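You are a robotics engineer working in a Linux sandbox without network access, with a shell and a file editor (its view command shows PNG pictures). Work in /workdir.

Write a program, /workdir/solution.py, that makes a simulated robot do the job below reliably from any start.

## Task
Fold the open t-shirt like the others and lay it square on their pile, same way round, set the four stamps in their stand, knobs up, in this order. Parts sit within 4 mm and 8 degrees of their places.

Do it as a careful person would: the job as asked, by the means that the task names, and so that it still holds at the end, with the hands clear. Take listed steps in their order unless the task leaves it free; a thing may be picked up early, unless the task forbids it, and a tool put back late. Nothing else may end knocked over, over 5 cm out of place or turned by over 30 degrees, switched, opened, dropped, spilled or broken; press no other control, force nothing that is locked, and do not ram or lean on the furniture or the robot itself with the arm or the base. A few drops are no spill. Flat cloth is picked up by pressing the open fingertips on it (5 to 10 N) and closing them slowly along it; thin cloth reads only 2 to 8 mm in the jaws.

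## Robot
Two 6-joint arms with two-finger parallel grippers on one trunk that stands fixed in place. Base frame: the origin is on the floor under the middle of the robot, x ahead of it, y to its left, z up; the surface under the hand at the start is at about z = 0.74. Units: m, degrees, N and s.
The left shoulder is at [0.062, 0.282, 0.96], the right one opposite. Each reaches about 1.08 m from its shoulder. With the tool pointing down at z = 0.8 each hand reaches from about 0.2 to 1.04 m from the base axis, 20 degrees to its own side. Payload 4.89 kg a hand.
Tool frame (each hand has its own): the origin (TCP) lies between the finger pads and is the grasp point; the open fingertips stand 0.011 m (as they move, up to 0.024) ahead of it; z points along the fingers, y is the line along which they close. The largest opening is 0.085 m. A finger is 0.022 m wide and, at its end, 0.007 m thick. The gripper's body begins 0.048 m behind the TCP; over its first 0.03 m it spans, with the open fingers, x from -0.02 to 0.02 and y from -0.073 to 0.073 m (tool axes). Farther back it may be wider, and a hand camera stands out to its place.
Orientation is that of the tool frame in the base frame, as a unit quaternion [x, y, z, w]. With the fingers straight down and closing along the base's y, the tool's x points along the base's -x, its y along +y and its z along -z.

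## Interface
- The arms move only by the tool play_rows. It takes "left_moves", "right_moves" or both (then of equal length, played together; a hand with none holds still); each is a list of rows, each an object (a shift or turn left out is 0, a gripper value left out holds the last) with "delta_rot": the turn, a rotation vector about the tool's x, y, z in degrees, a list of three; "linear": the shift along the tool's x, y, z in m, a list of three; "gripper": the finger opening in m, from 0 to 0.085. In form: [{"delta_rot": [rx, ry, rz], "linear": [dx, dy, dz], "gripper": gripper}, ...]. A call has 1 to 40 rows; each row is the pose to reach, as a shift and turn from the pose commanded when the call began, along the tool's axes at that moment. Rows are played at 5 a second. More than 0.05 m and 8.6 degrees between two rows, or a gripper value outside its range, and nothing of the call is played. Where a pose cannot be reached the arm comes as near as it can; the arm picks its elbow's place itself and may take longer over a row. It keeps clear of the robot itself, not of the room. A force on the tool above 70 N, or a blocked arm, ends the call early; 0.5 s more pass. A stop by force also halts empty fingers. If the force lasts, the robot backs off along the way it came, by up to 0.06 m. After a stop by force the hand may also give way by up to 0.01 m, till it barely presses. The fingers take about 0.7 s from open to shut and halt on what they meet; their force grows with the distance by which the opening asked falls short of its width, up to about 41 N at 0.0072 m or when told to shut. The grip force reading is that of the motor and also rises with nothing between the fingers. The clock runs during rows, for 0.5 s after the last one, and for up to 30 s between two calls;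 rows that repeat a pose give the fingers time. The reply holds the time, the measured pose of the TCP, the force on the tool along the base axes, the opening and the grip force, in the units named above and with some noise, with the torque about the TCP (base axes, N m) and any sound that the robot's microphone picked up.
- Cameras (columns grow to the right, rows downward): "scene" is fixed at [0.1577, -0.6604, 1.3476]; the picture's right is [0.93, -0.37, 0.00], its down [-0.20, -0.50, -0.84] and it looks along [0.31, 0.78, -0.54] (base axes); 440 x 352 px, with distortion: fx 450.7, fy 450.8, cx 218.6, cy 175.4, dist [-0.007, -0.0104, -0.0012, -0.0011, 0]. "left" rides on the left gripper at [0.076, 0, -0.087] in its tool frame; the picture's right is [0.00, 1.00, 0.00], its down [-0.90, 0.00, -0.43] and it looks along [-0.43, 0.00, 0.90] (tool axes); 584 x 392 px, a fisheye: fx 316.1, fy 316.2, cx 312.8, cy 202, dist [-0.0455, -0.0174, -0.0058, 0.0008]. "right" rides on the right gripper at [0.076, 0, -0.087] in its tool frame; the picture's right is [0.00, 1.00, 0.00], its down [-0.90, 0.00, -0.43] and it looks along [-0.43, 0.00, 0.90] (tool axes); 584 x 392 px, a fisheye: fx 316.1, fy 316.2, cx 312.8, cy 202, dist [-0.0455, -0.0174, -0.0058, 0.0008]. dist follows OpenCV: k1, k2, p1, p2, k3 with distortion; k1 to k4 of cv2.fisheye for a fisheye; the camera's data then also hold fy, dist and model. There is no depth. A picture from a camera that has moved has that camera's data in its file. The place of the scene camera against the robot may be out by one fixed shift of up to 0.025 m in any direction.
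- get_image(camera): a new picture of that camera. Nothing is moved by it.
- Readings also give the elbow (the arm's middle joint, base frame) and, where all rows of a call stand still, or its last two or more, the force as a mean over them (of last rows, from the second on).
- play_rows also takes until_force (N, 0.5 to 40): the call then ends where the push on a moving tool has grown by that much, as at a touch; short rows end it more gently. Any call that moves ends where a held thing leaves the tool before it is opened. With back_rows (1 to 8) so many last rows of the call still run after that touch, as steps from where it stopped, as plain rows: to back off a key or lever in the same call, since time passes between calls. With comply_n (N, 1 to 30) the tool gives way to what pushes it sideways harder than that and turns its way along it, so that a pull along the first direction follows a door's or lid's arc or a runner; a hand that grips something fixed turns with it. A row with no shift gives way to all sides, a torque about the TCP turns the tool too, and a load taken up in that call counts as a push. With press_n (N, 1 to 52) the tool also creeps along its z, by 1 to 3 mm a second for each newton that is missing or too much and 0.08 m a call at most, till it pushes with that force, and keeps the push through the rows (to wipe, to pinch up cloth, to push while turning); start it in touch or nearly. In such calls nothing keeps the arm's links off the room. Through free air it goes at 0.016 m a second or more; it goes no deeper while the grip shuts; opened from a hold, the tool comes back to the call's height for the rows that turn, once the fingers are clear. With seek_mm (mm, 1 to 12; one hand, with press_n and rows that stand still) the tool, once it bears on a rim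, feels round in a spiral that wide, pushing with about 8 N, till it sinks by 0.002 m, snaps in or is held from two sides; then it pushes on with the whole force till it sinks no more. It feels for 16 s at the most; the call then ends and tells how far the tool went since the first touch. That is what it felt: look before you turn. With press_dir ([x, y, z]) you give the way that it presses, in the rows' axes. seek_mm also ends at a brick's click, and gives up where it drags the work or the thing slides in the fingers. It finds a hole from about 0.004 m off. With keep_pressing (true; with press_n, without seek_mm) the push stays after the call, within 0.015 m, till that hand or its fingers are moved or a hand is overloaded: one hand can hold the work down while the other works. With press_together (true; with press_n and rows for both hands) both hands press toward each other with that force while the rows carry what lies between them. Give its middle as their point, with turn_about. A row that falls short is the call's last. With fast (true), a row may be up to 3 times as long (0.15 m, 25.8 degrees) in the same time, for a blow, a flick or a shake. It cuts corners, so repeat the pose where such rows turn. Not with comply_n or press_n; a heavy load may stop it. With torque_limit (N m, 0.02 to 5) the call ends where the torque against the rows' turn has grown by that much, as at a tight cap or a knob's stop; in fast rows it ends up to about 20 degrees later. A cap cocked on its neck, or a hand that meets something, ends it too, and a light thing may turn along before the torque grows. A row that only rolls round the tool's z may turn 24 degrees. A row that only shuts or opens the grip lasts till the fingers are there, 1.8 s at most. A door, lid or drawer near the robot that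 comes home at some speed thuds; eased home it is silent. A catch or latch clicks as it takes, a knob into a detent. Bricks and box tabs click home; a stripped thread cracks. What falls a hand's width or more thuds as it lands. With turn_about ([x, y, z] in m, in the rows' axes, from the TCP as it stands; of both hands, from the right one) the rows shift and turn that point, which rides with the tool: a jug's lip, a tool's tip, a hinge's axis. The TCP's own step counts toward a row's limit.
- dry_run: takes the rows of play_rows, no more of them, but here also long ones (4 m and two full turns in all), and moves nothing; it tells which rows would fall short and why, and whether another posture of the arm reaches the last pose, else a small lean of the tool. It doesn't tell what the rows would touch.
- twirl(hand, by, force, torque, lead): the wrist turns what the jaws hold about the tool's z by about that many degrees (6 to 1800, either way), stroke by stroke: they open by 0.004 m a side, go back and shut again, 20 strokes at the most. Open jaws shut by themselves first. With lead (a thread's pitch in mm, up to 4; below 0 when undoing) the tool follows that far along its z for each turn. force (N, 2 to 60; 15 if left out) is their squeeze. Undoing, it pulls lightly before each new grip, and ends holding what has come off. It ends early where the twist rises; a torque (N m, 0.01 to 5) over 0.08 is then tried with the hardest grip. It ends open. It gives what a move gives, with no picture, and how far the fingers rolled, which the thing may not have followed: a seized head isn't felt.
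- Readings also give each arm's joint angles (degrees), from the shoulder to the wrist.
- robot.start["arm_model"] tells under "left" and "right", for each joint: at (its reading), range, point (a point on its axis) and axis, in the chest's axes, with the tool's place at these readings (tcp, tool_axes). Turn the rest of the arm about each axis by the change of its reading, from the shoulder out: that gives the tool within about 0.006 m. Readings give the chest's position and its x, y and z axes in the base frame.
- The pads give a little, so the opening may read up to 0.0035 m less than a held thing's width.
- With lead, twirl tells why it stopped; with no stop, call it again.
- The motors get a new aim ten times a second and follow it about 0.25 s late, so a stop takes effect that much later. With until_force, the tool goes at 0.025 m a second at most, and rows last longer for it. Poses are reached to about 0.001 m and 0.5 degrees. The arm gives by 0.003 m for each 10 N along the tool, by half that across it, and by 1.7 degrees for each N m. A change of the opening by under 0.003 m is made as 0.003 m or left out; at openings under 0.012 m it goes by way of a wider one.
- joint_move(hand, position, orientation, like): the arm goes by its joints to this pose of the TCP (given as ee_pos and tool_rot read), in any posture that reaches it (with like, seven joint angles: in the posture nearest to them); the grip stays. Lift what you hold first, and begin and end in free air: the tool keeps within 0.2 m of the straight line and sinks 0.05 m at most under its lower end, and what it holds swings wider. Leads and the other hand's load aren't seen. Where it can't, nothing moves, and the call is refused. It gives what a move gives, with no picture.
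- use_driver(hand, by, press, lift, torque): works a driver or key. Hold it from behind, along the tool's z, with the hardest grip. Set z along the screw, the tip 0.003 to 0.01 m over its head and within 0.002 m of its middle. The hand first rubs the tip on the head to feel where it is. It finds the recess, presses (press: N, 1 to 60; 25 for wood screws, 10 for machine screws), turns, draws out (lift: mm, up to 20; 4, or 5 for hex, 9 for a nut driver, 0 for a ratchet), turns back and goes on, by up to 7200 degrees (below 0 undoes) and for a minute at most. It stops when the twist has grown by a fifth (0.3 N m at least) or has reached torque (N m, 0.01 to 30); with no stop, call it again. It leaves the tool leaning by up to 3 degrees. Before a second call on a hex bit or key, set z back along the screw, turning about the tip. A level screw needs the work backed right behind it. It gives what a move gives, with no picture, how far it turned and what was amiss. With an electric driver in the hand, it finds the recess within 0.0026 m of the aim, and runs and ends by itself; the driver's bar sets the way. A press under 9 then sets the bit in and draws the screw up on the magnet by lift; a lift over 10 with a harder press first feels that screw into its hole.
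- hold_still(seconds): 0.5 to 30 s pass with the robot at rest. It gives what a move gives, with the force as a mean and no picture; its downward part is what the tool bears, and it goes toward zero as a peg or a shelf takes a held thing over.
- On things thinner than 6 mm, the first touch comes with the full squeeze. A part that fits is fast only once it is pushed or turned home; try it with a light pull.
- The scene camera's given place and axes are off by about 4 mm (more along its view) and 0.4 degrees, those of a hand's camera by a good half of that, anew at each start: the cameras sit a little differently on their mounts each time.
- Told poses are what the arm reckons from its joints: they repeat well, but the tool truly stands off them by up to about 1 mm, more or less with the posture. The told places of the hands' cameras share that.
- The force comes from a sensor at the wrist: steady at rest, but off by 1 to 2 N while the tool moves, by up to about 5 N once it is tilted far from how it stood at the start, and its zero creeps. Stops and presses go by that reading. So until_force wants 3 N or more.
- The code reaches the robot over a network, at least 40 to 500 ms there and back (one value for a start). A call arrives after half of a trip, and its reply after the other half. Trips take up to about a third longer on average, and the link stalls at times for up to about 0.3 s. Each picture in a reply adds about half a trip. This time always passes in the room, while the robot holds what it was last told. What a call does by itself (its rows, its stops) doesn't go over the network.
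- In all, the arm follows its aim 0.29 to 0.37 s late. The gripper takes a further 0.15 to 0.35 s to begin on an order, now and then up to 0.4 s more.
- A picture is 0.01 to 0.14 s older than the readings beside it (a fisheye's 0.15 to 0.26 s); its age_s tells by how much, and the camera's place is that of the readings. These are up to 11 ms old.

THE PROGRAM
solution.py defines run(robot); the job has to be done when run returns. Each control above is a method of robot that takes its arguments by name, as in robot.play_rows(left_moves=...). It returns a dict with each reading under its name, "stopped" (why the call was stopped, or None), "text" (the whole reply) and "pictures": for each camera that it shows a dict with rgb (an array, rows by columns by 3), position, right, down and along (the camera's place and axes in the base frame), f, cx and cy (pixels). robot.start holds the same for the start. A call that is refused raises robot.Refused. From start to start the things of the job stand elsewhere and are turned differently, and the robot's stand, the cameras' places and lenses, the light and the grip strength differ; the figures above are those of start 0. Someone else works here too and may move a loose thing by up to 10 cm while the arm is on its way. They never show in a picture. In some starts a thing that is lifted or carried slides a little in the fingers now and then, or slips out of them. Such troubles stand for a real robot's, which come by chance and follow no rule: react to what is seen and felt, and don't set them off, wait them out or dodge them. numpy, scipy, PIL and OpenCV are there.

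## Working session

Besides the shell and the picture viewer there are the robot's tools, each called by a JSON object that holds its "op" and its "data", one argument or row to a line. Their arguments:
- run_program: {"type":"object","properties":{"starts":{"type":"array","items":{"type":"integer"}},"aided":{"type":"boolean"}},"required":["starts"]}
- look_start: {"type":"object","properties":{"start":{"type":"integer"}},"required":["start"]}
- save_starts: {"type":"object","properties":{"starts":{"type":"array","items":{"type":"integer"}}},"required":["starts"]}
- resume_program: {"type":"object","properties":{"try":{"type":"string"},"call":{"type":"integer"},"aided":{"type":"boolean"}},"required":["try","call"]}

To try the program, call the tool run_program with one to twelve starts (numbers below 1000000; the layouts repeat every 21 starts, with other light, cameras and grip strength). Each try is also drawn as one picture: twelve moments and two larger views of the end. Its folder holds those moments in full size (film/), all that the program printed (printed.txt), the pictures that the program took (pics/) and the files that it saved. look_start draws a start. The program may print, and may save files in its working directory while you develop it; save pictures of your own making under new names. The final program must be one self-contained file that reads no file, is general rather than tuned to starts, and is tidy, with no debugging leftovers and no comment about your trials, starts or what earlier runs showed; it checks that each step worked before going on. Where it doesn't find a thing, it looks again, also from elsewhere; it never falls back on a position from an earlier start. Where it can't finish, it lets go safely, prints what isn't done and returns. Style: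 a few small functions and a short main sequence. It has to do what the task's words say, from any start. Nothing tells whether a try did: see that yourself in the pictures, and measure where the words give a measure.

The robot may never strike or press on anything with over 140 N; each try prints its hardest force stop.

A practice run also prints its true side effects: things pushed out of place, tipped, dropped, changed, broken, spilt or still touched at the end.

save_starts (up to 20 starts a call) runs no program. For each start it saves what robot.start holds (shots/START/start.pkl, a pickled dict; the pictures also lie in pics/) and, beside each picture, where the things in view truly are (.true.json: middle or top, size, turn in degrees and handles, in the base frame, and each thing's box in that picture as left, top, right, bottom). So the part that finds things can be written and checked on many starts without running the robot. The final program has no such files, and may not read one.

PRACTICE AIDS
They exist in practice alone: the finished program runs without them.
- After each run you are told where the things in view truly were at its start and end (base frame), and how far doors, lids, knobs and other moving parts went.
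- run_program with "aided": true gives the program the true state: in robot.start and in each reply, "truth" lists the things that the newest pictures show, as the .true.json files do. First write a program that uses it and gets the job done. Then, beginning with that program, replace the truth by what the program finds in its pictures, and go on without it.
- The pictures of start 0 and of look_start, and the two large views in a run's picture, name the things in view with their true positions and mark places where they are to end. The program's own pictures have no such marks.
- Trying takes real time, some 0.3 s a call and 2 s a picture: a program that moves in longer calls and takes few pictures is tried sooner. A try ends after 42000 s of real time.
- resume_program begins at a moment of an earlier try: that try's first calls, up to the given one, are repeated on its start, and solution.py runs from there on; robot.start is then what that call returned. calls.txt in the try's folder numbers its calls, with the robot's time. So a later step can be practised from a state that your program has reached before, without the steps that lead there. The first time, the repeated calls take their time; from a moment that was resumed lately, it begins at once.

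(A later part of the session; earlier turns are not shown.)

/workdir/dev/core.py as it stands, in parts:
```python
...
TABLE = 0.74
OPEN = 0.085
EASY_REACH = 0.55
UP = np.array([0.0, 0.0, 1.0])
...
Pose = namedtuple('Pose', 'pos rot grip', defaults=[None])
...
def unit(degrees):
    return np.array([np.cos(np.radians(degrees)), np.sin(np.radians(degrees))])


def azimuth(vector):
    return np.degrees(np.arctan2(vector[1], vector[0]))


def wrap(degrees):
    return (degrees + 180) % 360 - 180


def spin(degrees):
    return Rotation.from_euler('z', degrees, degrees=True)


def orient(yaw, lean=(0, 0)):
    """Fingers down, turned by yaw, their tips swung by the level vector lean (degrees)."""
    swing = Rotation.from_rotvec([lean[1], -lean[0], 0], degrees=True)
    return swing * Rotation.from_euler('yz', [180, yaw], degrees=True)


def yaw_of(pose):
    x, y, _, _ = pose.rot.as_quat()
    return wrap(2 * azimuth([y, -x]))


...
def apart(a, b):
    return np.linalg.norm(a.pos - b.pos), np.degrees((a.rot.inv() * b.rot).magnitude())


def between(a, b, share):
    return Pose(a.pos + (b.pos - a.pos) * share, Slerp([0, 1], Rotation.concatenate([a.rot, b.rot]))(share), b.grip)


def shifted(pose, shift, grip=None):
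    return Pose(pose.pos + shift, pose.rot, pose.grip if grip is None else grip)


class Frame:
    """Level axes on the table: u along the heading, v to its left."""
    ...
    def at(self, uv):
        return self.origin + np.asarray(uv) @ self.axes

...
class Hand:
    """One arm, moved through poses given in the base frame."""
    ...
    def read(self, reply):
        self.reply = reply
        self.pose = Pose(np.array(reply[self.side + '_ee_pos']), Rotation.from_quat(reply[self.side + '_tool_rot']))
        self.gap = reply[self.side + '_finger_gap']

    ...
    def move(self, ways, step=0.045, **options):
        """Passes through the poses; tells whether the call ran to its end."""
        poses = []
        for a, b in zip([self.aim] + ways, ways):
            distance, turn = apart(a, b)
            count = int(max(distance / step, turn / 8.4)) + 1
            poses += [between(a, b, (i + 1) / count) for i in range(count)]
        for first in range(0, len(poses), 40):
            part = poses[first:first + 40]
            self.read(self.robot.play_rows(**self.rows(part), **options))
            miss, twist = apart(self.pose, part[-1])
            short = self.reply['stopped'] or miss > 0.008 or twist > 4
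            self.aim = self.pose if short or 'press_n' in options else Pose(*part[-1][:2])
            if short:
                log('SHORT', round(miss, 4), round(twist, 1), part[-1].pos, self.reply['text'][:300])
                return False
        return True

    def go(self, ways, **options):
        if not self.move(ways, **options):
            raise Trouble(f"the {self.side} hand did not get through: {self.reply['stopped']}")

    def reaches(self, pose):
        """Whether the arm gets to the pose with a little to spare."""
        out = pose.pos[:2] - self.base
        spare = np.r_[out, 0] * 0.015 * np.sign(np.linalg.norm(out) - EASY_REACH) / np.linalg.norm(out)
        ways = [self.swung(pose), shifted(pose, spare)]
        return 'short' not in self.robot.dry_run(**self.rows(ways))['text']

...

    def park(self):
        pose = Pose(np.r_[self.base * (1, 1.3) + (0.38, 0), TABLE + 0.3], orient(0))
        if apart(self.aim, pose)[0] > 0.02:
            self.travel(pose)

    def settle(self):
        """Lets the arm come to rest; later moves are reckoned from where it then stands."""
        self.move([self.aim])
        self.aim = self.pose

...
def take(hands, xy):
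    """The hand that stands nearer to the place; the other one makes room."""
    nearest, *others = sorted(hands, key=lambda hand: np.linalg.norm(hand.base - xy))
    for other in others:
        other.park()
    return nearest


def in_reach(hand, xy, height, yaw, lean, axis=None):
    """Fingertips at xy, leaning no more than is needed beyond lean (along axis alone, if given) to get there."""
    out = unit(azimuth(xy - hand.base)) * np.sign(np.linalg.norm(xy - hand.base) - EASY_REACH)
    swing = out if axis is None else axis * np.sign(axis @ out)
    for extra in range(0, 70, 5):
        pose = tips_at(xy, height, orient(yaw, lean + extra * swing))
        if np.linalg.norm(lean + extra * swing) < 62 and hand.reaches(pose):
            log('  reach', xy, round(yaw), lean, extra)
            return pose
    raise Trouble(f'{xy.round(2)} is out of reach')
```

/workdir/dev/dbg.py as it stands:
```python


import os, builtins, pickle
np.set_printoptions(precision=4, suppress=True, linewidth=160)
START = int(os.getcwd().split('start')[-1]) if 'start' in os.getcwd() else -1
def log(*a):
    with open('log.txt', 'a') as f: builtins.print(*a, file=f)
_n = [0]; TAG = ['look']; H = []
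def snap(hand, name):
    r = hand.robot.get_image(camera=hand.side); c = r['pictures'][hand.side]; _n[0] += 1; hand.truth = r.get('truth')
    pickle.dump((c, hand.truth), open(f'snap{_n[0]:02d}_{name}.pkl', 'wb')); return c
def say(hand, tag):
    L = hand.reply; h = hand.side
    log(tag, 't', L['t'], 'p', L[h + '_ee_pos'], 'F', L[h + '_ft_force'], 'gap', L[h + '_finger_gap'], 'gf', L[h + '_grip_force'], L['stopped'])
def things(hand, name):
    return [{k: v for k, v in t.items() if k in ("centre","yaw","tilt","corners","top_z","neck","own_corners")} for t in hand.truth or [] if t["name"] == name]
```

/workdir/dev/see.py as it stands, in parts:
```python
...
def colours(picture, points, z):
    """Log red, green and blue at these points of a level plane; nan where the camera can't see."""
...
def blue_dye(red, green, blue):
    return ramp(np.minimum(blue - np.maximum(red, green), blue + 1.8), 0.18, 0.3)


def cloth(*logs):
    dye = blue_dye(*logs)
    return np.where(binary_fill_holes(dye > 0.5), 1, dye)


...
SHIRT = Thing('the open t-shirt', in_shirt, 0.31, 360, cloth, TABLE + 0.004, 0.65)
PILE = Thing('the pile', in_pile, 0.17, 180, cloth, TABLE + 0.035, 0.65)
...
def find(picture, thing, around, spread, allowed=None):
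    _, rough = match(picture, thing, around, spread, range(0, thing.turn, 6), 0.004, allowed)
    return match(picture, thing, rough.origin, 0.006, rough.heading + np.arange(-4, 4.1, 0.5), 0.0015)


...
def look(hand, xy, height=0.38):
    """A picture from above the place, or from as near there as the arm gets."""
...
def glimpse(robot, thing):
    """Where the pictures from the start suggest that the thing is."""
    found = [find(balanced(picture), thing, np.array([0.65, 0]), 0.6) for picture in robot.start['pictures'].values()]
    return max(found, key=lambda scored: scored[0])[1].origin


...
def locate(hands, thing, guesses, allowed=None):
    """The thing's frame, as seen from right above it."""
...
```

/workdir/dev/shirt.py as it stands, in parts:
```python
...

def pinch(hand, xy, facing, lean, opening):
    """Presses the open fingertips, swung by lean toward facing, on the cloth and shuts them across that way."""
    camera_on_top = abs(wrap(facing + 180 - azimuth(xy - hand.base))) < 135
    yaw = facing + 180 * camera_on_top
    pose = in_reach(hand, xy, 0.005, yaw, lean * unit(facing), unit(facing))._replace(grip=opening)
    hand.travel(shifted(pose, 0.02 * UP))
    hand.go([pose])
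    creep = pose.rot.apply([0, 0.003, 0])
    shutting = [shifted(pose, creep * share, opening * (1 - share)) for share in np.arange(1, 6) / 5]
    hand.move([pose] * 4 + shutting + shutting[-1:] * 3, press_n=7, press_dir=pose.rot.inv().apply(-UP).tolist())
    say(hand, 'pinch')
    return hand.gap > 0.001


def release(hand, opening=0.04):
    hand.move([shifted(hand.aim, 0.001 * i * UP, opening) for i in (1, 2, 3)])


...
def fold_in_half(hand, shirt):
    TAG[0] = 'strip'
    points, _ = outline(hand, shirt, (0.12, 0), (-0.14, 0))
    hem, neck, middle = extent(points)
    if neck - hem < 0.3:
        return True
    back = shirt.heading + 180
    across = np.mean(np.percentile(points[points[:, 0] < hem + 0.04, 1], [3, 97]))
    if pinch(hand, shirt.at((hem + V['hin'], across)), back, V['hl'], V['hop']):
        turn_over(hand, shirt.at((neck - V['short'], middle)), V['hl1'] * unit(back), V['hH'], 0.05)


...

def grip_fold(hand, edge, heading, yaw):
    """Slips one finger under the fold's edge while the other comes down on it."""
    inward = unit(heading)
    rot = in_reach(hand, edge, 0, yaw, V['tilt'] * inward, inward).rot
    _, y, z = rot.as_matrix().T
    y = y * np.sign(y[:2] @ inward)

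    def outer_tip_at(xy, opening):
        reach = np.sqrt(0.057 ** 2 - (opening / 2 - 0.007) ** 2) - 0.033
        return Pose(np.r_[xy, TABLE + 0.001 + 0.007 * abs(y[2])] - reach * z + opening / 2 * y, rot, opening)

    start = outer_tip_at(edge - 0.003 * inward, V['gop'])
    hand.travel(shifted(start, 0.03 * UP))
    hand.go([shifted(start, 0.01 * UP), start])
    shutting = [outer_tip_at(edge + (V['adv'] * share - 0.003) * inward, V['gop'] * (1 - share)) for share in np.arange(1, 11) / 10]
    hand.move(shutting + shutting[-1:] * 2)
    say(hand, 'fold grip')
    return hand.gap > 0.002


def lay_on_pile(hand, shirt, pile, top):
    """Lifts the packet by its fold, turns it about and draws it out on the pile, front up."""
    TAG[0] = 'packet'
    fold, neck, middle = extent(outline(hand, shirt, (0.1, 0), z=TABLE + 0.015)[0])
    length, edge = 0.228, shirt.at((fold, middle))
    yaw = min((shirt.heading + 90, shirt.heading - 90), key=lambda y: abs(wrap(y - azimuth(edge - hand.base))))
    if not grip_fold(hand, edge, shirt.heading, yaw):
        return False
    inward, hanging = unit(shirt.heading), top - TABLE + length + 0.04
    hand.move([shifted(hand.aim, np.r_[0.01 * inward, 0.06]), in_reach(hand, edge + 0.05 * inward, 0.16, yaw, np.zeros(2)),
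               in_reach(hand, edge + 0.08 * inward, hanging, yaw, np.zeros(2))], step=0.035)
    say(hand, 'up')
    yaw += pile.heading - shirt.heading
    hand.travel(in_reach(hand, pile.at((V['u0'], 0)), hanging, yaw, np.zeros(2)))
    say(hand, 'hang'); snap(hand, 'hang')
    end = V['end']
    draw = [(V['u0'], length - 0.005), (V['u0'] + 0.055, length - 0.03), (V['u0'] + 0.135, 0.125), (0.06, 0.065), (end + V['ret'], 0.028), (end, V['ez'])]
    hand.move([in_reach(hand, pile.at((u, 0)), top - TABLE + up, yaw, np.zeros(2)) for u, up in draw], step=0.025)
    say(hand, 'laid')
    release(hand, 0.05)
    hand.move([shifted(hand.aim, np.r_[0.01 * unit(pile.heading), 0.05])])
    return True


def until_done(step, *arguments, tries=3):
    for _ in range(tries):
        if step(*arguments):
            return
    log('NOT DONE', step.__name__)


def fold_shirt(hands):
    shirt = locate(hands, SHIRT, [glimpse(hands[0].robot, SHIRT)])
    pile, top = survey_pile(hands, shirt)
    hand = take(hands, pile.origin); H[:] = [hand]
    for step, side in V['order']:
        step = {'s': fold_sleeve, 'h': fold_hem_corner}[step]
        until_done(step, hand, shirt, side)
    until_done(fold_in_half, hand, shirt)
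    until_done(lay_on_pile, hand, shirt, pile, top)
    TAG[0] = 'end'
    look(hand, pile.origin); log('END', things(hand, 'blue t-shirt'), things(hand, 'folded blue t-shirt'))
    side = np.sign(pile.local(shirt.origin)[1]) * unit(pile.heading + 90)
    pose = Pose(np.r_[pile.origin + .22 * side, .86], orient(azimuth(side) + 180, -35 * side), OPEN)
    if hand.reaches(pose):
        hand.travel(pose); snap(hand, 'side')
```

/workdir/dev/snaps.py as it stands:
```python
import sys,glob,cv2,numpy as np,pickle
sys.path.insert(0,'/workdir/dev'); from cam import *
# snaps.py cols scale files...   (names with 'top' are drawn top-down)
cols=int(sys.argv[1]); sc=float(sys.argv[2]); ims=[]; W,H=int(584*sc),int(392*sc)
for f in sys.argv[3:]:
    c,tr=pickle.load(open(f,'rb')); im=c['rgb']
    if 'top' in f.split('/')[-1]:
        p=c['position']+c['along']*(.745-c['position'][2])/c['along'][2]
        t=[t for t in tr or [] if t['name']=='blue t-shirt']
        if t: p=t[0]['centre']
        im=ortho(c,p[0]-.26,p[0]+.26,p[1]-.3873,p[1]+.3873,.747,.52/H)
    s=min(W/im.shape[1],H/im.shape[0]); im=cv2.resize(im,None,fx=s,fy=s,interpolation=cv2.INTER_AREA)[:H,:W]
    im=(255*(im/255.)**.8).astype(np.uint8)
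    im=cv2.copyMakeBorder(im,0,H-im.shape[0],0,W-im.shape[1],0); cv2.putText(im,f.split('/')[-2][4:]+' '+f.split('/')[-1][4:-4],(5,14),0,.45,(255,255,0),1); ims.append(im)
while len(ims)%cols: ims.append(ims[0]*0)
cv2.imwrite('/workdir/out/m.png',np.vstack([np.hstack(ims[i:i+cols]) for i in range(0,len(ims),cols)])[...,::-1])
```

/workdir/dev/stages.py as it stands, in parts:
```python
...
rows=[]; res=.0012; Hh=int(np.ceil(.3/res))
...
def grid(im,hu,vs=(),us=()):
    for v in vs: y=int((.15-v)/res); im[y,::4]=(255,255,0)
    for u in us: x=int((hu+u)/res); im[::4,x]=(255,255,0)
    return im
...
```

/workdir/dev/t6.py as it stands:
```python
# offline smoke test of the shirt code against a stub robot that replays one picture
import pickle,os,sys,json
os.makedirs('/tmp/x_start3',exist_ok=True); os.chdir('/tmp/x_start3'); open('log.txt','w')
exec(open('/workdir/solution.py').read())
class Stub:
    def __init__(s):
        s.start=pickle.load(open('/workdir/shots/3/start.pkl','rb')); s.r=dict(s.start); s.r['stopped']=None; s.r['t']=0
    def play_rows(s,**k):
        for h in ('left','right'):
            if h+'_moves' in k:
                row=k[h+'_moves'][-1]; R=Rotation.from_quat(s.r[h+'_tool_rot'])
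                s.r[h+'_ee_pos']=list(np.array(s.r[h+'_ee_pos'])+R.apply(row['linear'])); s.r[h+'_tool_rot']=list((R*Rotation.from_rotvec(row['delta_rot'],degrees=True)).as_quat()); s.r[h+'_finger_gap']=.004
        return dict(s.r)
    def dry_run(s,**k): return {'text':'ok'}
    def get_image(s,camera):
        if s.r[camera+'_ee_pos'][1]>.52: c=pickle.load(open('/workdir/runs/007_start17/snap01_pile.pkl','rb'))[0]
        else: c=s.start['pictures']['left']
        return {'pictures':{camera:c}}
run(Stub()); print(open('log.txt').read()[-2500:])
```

```bash
cd /workdir/dev
python3 - <<'E'
s=open('core.py').read()
old=s[s.index("    def reaches(self, pose):"):s.index("    def park(self):")]
new='''    def eased(self, pose, by):
        """The pose, moved toward where the arm reaches with ease (away from there, if by is below 0)."""
        out = pose.pos[:2] - self.base
        excess = np.linalg.norm(out) - EASY_REACH
        return shifted(pose, np.r_[-unit(azimuth(out)) * np.sign(excess) * min(by, abs(excess)), 0])

    def route(self, pose, clear=0.1):
        """A way to the pose from above, turning so that the wrist stays off its stop."""
        rises = [max(0, TABLE + clear - p.pos[2]) for p in (self.aim, pose)]
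        start, end = (self.eased(shifted(p, rise * UP), rise / 4) for p, rise in zip((self.aim, pose), rises))
        ahead = azimuth((start.pos + end.pos)[:2] / 2 - self.base)
        turn = wrap(yaw_of(end) - ahead) - wrap(yaw_of(start) - ahead)
        middle = between(start._replace(rot=spin(turn / 2) * start.rot), end._replace(rot=spin(-turn / 2) * end.rot), 0.5)
        distance, twist = apart(start, end)
        return [start._replace(grip=None), self.eased(middle, min(0.1, distance / 4 + twist / 1500)), end, pose]

    def reaches(self, pose, spare=0.012):
        """Whether the arm gets to the pose with a little to spare."""
        return 'short' not in self.robot.dry_run(**self.rows(self.route(pose) + [self.eased(pose, -spare)]))['text']

    def travel(self, pose, clear=0.1):
        self.go(self.route(pose, clear))

'''
s=s.replace(old,new)
s=s.replace("def in_reach(hand, xy, height, yaw, lean, axis=None):","def in_reach(hand, xy, height, yaw, lean, axis=None, spare=0.012):").replace("and hand.reaches(pose):\n            log('  reach', xy, round(yaw), lean, extra)","and hand.reaches(pose, spare):\n            if extra: log('  reach', xy, round(yaw), lean, extra)")
s=s.replace("self.reply['text'][:300])","' '.join(l for l in self.reply['text'].split('\\n') if not l.startswith(('left_', 'right_', 'chest', 'truth')))[:400])")
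open('core.py','w').write(s)

s=open('shirt.py').read()
old=s[s.index("def pinch("):s.index("def release(")]
new='''def pinch(hand, xy, facing, lean, opening, along=False):
    """Presses the open fingertips, swung by lean toward facing, on the cloth and shuts them across that way."""
    camera_on_top = abs(wrap(facing + 180 - azimuth(xy - hand.base))) < 135
    yaw = facing + 180 * camera_on_top
    if along:
        yaw = min((facing + 90, facing - 90), key=lambda y: abs(wrap(y - azimuth(xy - hand.base))))
    pose = in_reach(hand, xy, 0.005, yaw, lean * unit(facing), unit(facing), 0.004 if along else 0.012)._replace(grip=opening)
    hand.travel(shifted(pose, 0.02 * UP))
    hand.go([pose])
    creep = pose.rot.apply([0, 0.003, 0])
    if along:
        creep = np.r_[-0.003 * unit(facing), 0]
    shutting = [shifted(pose, creep * share, opening * (1 - share)) for share in np.arange(1, 6) / 5]
    hand.move([pose] * 4 + shutting + shutting[-1:] * 3, press_n=7, press_dir=pose.rot.inv().apply(-UP).tolist())
    say(hand, 'pinch')
    return hand.gap > 0.001


'''
s=s.replace(old,new)
old=s[s.index("    if pinch(hand, shirt.at((hem + V['hin']"):s.index("def grip_fold(")]
new='''    if pinch(hand, shirt.at((hem + V['hin'], across)), back, V['hl'], V['hop'], V['along']):
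        start, end, yaw = np.array([hem + V['hin'], across]), np.array([neck - V['short'], middle]), yaw_of(hand.aim)
        arch = [(0.06, 0.2, 10), (0.22, 0.58, 20), (0.45, 1, 30), (0.7, 0.85, 40), (0.9, 0.5, 50)]
        ways = [in_reach(hand, shirt.at(start + (end - start) * share), V['hH'] * up, yaw, lean * unit(back)) for share, up, lean in arch]
        ways.append(in_reach(hand, shirt.at(end), V['hz'], yaw, V['hl1'] * unit(back)))
        if hand.move(ways[:3], step=0.03):
            watch('apex')
            hand.move(ways[3:], step=0.03)
        say(hand, 'over')
        release(hand)


def survey_pile(hands, shirt):
    """The pile's frame, heading from its collar to its fold, and the height of its top, found by touch."""
    def beside_shirt(places):
        return np.linalg.norm(places - shirt.origin, axis=-1) > 0.3

    pile = locate(hands, PILE, shirt.at([(0, -0.4), (0, 0.4)]), beside_shirt)
    hand = take(hands, pile.origin)
    picture = look(hand, pile.origin)
    over = in_reach(hand, pile.origin, 0.12, azimuth(pile.origin - hand.base), np.zeros(2))._replace(grip=0)
    hand.travel(over)
    hand.settle()
    hand.move([shifted(over, -0.115 * UP)], until_force=3)
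    say(hand, 'touch')
    top = hand.pose.pos[2] - 0.023
    _, pile = find(picture, PILE._replace(z=top - 0.007), pile.origin, 0.02)
    field = grid(0.14, 0.002)
    logs = colours(picture, pile.at(field), top)
    printed_end = field[(cloth(*logs) > 0.5) & (blue_dye(*logs) < 0)][:, 0].mean()
    log('pile', pile.origin, pile.heading, printed_end, top, things(hand, 'folded blue t-shirt'))
    return Frame(pile.origin, pile.heading + 180 * (printed_end < 0)), top


'''
s=s.replace(old,new)
old=s[s.index("    inward, hanging = unit(shirt.heading)"):s.index("    say(hand, 'up')")]
new='''    inward, hanging = unit(shirt.heading), top - TABLE + length + 0.05
    over = np.radians(V['al'])
    back = next(b for b in np.arange(0, 0.3, 0.02) if np.linalg.norm(edge + (length * (1 + np.sin(over)) - b) * inward - hand.base) < 0.86)
    ways = [shifted(hand.aim, np.r_[-back * inward, 0.01])]
    for s in length * np.array([0.25, 0.5, 0.75, 1]):
        ways.append(in_reach(hand, edge + (s * (1 + np.sin(over)) - back) * inward, 0.01 + s * np.cos(over), yaw, -V['al'] * min(1, s / 0.12) * inward))
    ways.append(in_reach(hand, edge + (length * (1 + np.sin(over)) - back) * inward, hanging, yaw, np.zeros(2)))
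    hand.move(ways[:4], step=0.025)
    watch('roll')
    hand.move(ways[4:], step=0.025)
    watch('up')
'''
s=s.replace(old,new)
s=s.replace("length, edge = 0.228, shirt.at((fold, middle))","length, edge = 0.222, shirt.at((fold, middle))")
s=s.replace("    until_done(fold_in_half, hand, shirt)\n","    place_watcher(hands, hand, shirt)\n    until_done(fold_in_half, hand, shirt)\n")
s=s.replace("    pile, top = survey_pile(hands, shirt)\n","    log('SHIRT', shirt.origin, shirt.heading)\n    pile, top = survey_pile(hands, shirt)\n")
open('shirt.py','w').write(s)
open('dbg.py','a').write('''
W = []
def place_watcher(hands, hand, shirt):
    other = [h for h in hands if h is not hand][0]; d = np.sign(other.base[1]); t = shirt.at((0.12, 0))
    pose = Pose(np.r_[min(t[0] + .08, .8), t[1] + .42 * d, .95], orient(-90 * d, 52 * unit(-90 * d + 12 * -d)), OPEN)
    if other.reaches(pose): other.travel(pose); W[:] = [other]
def watch(name):
    if W: snap(W[0], 'w' + name)
''')
E
cat > v2.py <<'E'

SH = [('s', 1), ('h', 1), ('s', -1), ('h', -1)]
V = dict(order=SH, du=.015, back=.035, H=.1, cd=.017, cf=45, cl=15, cu=.02, cv=.04, cH=.05, along=False,
         hin=.012, hl=10, hop=.04, short=.085, hl1=50, hH=.19, hz=.05, tilt=30, gop=.045, adv=.015, end=.1, ret=0, ez=.025, u0=-.135, al=20)
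U = dict(along=True, hl=0, hin=.022, hop=.03, short=.05, hz=.04)
V.update({3: dict(al=30), 0: dict(U, al=30), 9: dict(U, al=10, gop=.07, hH=.15),
          14: dict(back=.03, du=0, short=.035, gop=.06, adv=.025), 8: dict(U, back=.03, du=0, short=.01, gop=.06, adv=.025, hin=.012),
          17: dict(U, back=.03, du=-.015, short=.02, gop=.06, adv=.03, tilt=40),
          1: dict(back=.025, du=.03, cv=0, short=.07), 5: dict(U, back=.025, du=.03, cv=0, short=.04),
          11: dict(U, back=.025, du=.03, cv=0, hH=.14, al=0, short=.04), 2: dict(U, back=.015, cv=.015, hin=.03),
          4: dict(U, back=.03, cv=-.01, short=.02, gop=.06, hin=.03), 18: dict(U, back=.025, cv=.01, al=10, hin=.008, short=.03)}[START])
def run(robot):
    hands = [Hand(robot, 'left'), Hand(robot, 'right')]
    fold_shirt(hands)
E
cd ..; dev/mk.sh core.py see.py shirt.py dbg.py v2.py tail.py; python3 dev/t6.py | tail -12 | cut -c1-200; cp solution.py /tmp/full.py
cat > dev/g1.py <<'E'
def run(robot):
    hands = [Hand(robot, 'left'), Hand(robot, 'right')]
    shirt = locate(hands, SHIRT, [glimpse(hands[0].robot, SHIRT)])
    pile, top = survey_pile(hands, shirt)
    hand = take(hands, pile.origin)
    for side in (1, -1):
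        for uv, f, l, along in (((.093, .23 * side), -60 * side, 25, 0), ((-.2, .14 * side), -45 * side, 15, 0), ((-.198, 0), 180, 0, 1)):
            look(hand, shirt.at(uv)); facing = shirt.heading + f; xy = shirt.at(uv)
            yaw = facing + 180 * (abs(wrap(facing + 180 - azimuth(xy - hand.base))) < 135)
            if along: yaw = min((facing + 90, facing - 90), key=lambda y: abs(wrap(y - azimuth(xy - hand.base))))
            pose = in_reach(hand, xy, 0.005, yaw, l * unit(facing), unit(facing), .004 if along else .012)
            hand.travel(shifted(pose, .02 * UP)); say(hand, 'at')
    place_watcher(hands, hand, shirt); watch('t')
E
dev/mk.sh core.py see.py shirt.py dbg.py g1.py tail.py
```

```text
over t 0 p [np.float64(0.5915487646396888), np.float64(0.24309247941754347), np.float64(0.8132106038970992)] F [0.0, 0.0, 0.0] gap 0.004 gf 0.1 None
extent -0.214 0.228 -0.001 [(-0.19, -0.162, 0.146), (-0.09, -0.162, 0.128), (-0.0, -0.162, 0.112), (0.09, -0.242, 0.242), (0.19, -0.144, 0.14)] []
pinch t 0 p [np.float64(0.9491590359276378), np.float64(0.27184776304452984), np.float64(0.7695607082736169)] F [0.0, 0.0, 0.0] gap 0.004 gf 0.1 None
over t 0 p [np.float64(0.5915487646396888), np.float64(0.24309247941754347), np.float64(0.8132106038970992)] F [0.0, 0.0, 0.0] gap 0.004 gf 0.1 None
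NOT DONE fold_in_half
extent -0.206 0.228 -0.002 [(-0.18, -0.16, 0.142), (-0.09, -0.16, 0.126), (0.0, -0.16, 0.11), (0.1, -0.238, 0.236), (0.19, -0.148, 0.142)] []
fold grip t 0 p [np.float64(0.9573975791431761), np.float64(0.2632671756850024), np.float64(0.764910956530777)] F [0.0, 0.0, 0.0] gap 0.004 gf 0.1 None
up t 0 p [np.float64(0.6250693771736834), np.float64(0.24585059262665543), np.float64(1.04)] F [0.0, 0.0, 0.0] gap 0.004 gf 0.1 None
hang t 0 p [np.float64(0.7968248318786562), np.float64(0.7939714836672643), np.float64(1.04)] F [0.0, 0.0, 0.0] gap 0.004 gf 0.1 None
laid t 0 p [np.float64(0.7519847179651681), np.float64(0.5632890955570632), np.float64(0.7930000000000003)] F [0.0, 0.0, 0.0] gap 0.004 gf 0.1 None
END [] []
```

{"op": "run_program", "data": {
  "starts": [18,4],
  "aided": true
}}

```text
start 18: the program ran to its end; ended at 88 s after 63 calls; force stops 0; side effects: none; picture: runs/015_start18/film.png
truly, at the start (base frame, m): blue t-shirt middle [0.806, -0.25, 0.742], its own corners (two of the hem, then the upper outer ends) [[0.583, -0.428, 0.742], [0.566, -0.096, 0.742], [0.908, 0.008, 0.743], [0.934, -0.496, 0.743]], the middle of its top edge [1.009, -0.239, 0.742], 100% lying open; round stamp middle [0.771, 0.147, 0.763], turned -76.0 degrees; round stamp middle [0.657, 0.232, 0.763], turned -23.0 degrees; round stamp middle [0.722, 0.048, 0.763], turned -4.0 degrees; round stamp middle [0.6, 0.093, 0.763], turned -89.0 degrees
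truly, at the end (base frame, m): blue t-shirt middle [0.806, -0.25, 0.742], its own corners (two of the hem, then the upper outer ends) [[0.583, -0.428, 0.742], [0.566, -0.096, 0.742], [0.908, 0.008, 0.743], [0.934, -0.496, 0.743]], the middle of its top edge [1.009, -0.239, 0.742], 100% lying open; round stamp middle [0.771, 0.147, 0.763], turned -76.0 degrees; round stamp middle [0.657, 0.232, 0.763], turned -23.0 degrees; round stamp middle [0.722, 0.048, 0.763], turned -4.0 degrees; round stamp middle [0.6, 0.093, 0.763], turned -89.0 degrees; stamp stand middle [0.865, 0.15, 0.749], turned -90.0 degrees; kit case middle [1.155, 0.11, 0.757], turned 90.0 degrees; folded blue t-shirt middle [0.831, -0.636, 0.75], turned -68.0 degrees; folded blue t-shirt middle [0.834, -0.637, 0.771], turned -66.0 degrees

start 4: the program ran to its end; ended at 89 s after 91 calls; force stops 0; side effects: none; picture: runs/015_start4/film.png
truly, at the start (base frame, m): blue t-shirt middle [0.744, 0.1, 0.742], its own corners (two of the hem, then the upper outer ends) [[0.966, 0.278, 0.742], [0.984, -0.054, 0.742], [0.642, -0.158, 0.743], [0.616, 0.346, 0.743]], the middle of its top edge [0.541, 0.089, 0.742], 100% lying open; round stamp middle [0.825, -0.194, 0.763], turned -135.0 degrees; round stamp middle [0.903, -0.417, 0.763], turned 20.0 degrees; round stamp middle [0.921, -0.295, 0.763], turned 89.0 degrees; round stamp middle [0.758, -0.325, 0.763], turned 95.0 degrees; stamp stand middle [0.685, -0.3, 0.749], turned 90.0 degrees; kit case middle [0.395, -0.26, 0.757], turned -90.0 degrees; napkin middle [0.37, 0.11, 0.741], its own corners [[0.206, -0.023, 0.741], [0.502, -0.053, 0.742], [0.528, 0.242, 0.741], [0.242, 0.272, 0.741]], 99% lying open
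truly, at the end (base frame, m): blue t-shirt middle [0.744, 0.1, 0.742], its own corners (two of the hem, then the upper outer ends) [[0.966, 0.278, 0.742], [0.984, -0.054, 0.742], [0.642, -0.158, 0.743], [0.616, 0.346, 0.743]], the middle of its top edge [0.541, 0.089, 0.742], 100% lying open; round stamp middle [0.825, -0.194, 0.763], turned -135.0 degrees; round stamp middle [0.903, -0.417, 0.763], turned 20.0 degrees; round stamp middle [0.921, -0.295, 0.763], turned 89.0 degrees; round stamp middle [0.758, -0.325, 0.763], turned 95.0 degrees; stamp stand middle [0.685, -0.3, 0.749], turned 90.0 degrees; kit case middle [0.395, -0.26, 0.757], turned -90.0 degrees; folded blue t-shirt middle [0.772, 0.49, 0.75], turned 104.0 degrees; folded blue t-shirt middle [0.771, 0.498, 0.771], turned 106.0 degrees
```

```bash
cd /workdir; cut -c1-260 runs/015_start*/log.txt; python3 dev/snaps.py 2 0.7 runs/015_start*/snap*_wt.pkl
```

```text
  sighting the open t-shirt [ 0.782  -0.2575] 0.68 [ 0.797  -0.2495] 3.0
  sighting the pile [ 0.8179 -0.649 ] 0.86 [ 0.8314 -0.641 ] 24.5
SHORT 0.0366 0.3 [ 0.8314 -0.641   0.768 ] t: 24.6 right joints allow a turn about the tool's z of: [180.0, -160.0] stopped in row 3 (right hand): the force on the tool changed by as much as was asked; the commanded pose now lies on the row's line, as far alon
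touch t 24.6 p [0.8312, -0.6409, 0.8046] F [0.2, 0.0, -0.3] gap 0.0 gf 26.0 stopped in row 3 (right hand): the force on the tool changed by as much as was asked; the commanded pose now lies on the row's line, as far along as the tool got
pile [ 0.8329 -0.641 ] 24.5 -0.045390936555891236 0.7816 [{'centre': [0.834, -0.637, 0.771], 'yaw': -66.0, 'tilt': 0}, {'centre': [0.831, -0.636, 0.75], 'yaw': -68.0, 'tilt': 0}]
at t 35.0 p [0.8727, -0.0071, 0.7905] F [-0.7, -1.5, 1.5] gap 0.0851 gf 0.2 None
at t 44.3 p [0.5869, -0.1165, 0.7901] F [-0.6, -0.8, 0.7] gap 0.0851 gf 0.0 None
at t 53.6 p [0.5998, -0.2603, 0.7873] F [0.2, -0.4, 0.7] gap 0.0851 gf 0.0 None
at t 63.6 p [0.8962, -0.4836, 0.7908] F [0.4, 1.3, -1.0] gap 0.0851 gf 0.1 None
at t 74.4 p [0.6009, -0.4046, 0.7904] F [0.1, 0.6, -0.3] gap 0.0851 gf 0.0 None
at t 84.1 p [0.6003, -0.2601, 0.7874] F [0.0, -0.5, 0.3] gap 0.0851 gf 0.0 None
  sighting the open t-shirt [0.7555 0.0965] 0.74 [0.755 0.093] 183.0
  sighting the pile [0.7341 0.4925] 0.85 [0.7726 0.493 ] 18.0
SHORT 0.0327 0.3 [0.7726 0.493  0.768 ] t: 26.1 left joints allow a turn about the tool's z of: [160.0, -180.0] stopped in row 3 (left hand): the force on the tool changed by as much as was asked; the commanded pose now lies on the row's line, as far along as 
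touch t 26.1 p [0.7728, 0.4933, 0.8007] F [-0.2, 0.3, 0.1] gap 0.0 gf 20.8 stopped in row 3 (left hand): the force on the tool changed by as much as was asked; the commanded pose now lies on the row's line, as far along as the tool got
pile [0.7751 0.4905] 18.0 0.046010891763104154 0.7777 [{'centre': [0.771, 0.498, 0.771], 'yaw': 106.0, 'tilt': 0}, {'centre': [0.772, 0.49, 0.75], 'yaw': 104.0, 'tilt': 0}]
  reach [ 0.6742 -0.1416] 303 [-13.616   20.9668] 10
at t 36.1 p [0.677, -0.1466, 0.7908] F [-0.1, -0.9, 0.4] gap 0.0852 gf 0.1 None
  reach [ 0.9621 -0.0363] 318 [-11.1472  10.037 ] 40
at t 46.6 p [0.9549, -0.0308, 0.7905] F [0.0, 0.3, -0.7] gap 0.0852 gf 0.1 None
  reach [0.9527 0.1034] 273 [0. 0.] 10
at t 55.9 p [0.9494, 0.1036, 0.7898] F [-0.3, 0.3, 0.0] gap 0.0852 gf 0.0 None
at t 64.7 p [0.6554, 0.3266, 0.7896] F [0.2, 0.3, -0.2] gap 0.0852 gf 0.0 None
  reach [0.9474 0.2433] 408 [-10.037  -11.1472] 10
at t 74.2 p [0.9479, 0.2452, 0.7888] F [0.0, 0.1, 0.0] gap 0.0852 gf 0.0 None
  reach [0.9527 0.1034] 273 [0. 0.] 10
at t 84.0 p [0.9496, 0.1033, 0.7896] F [-0.6, 0.2, -0.3] gap 0.0852 gf 0.1 None
```

View /workdir/out/m.png

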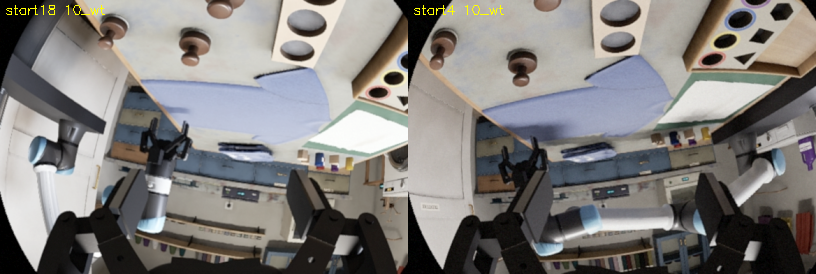

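```bash
cd /workdir; cp /tmp/full.py solution.py
```

```text
(no output)
```

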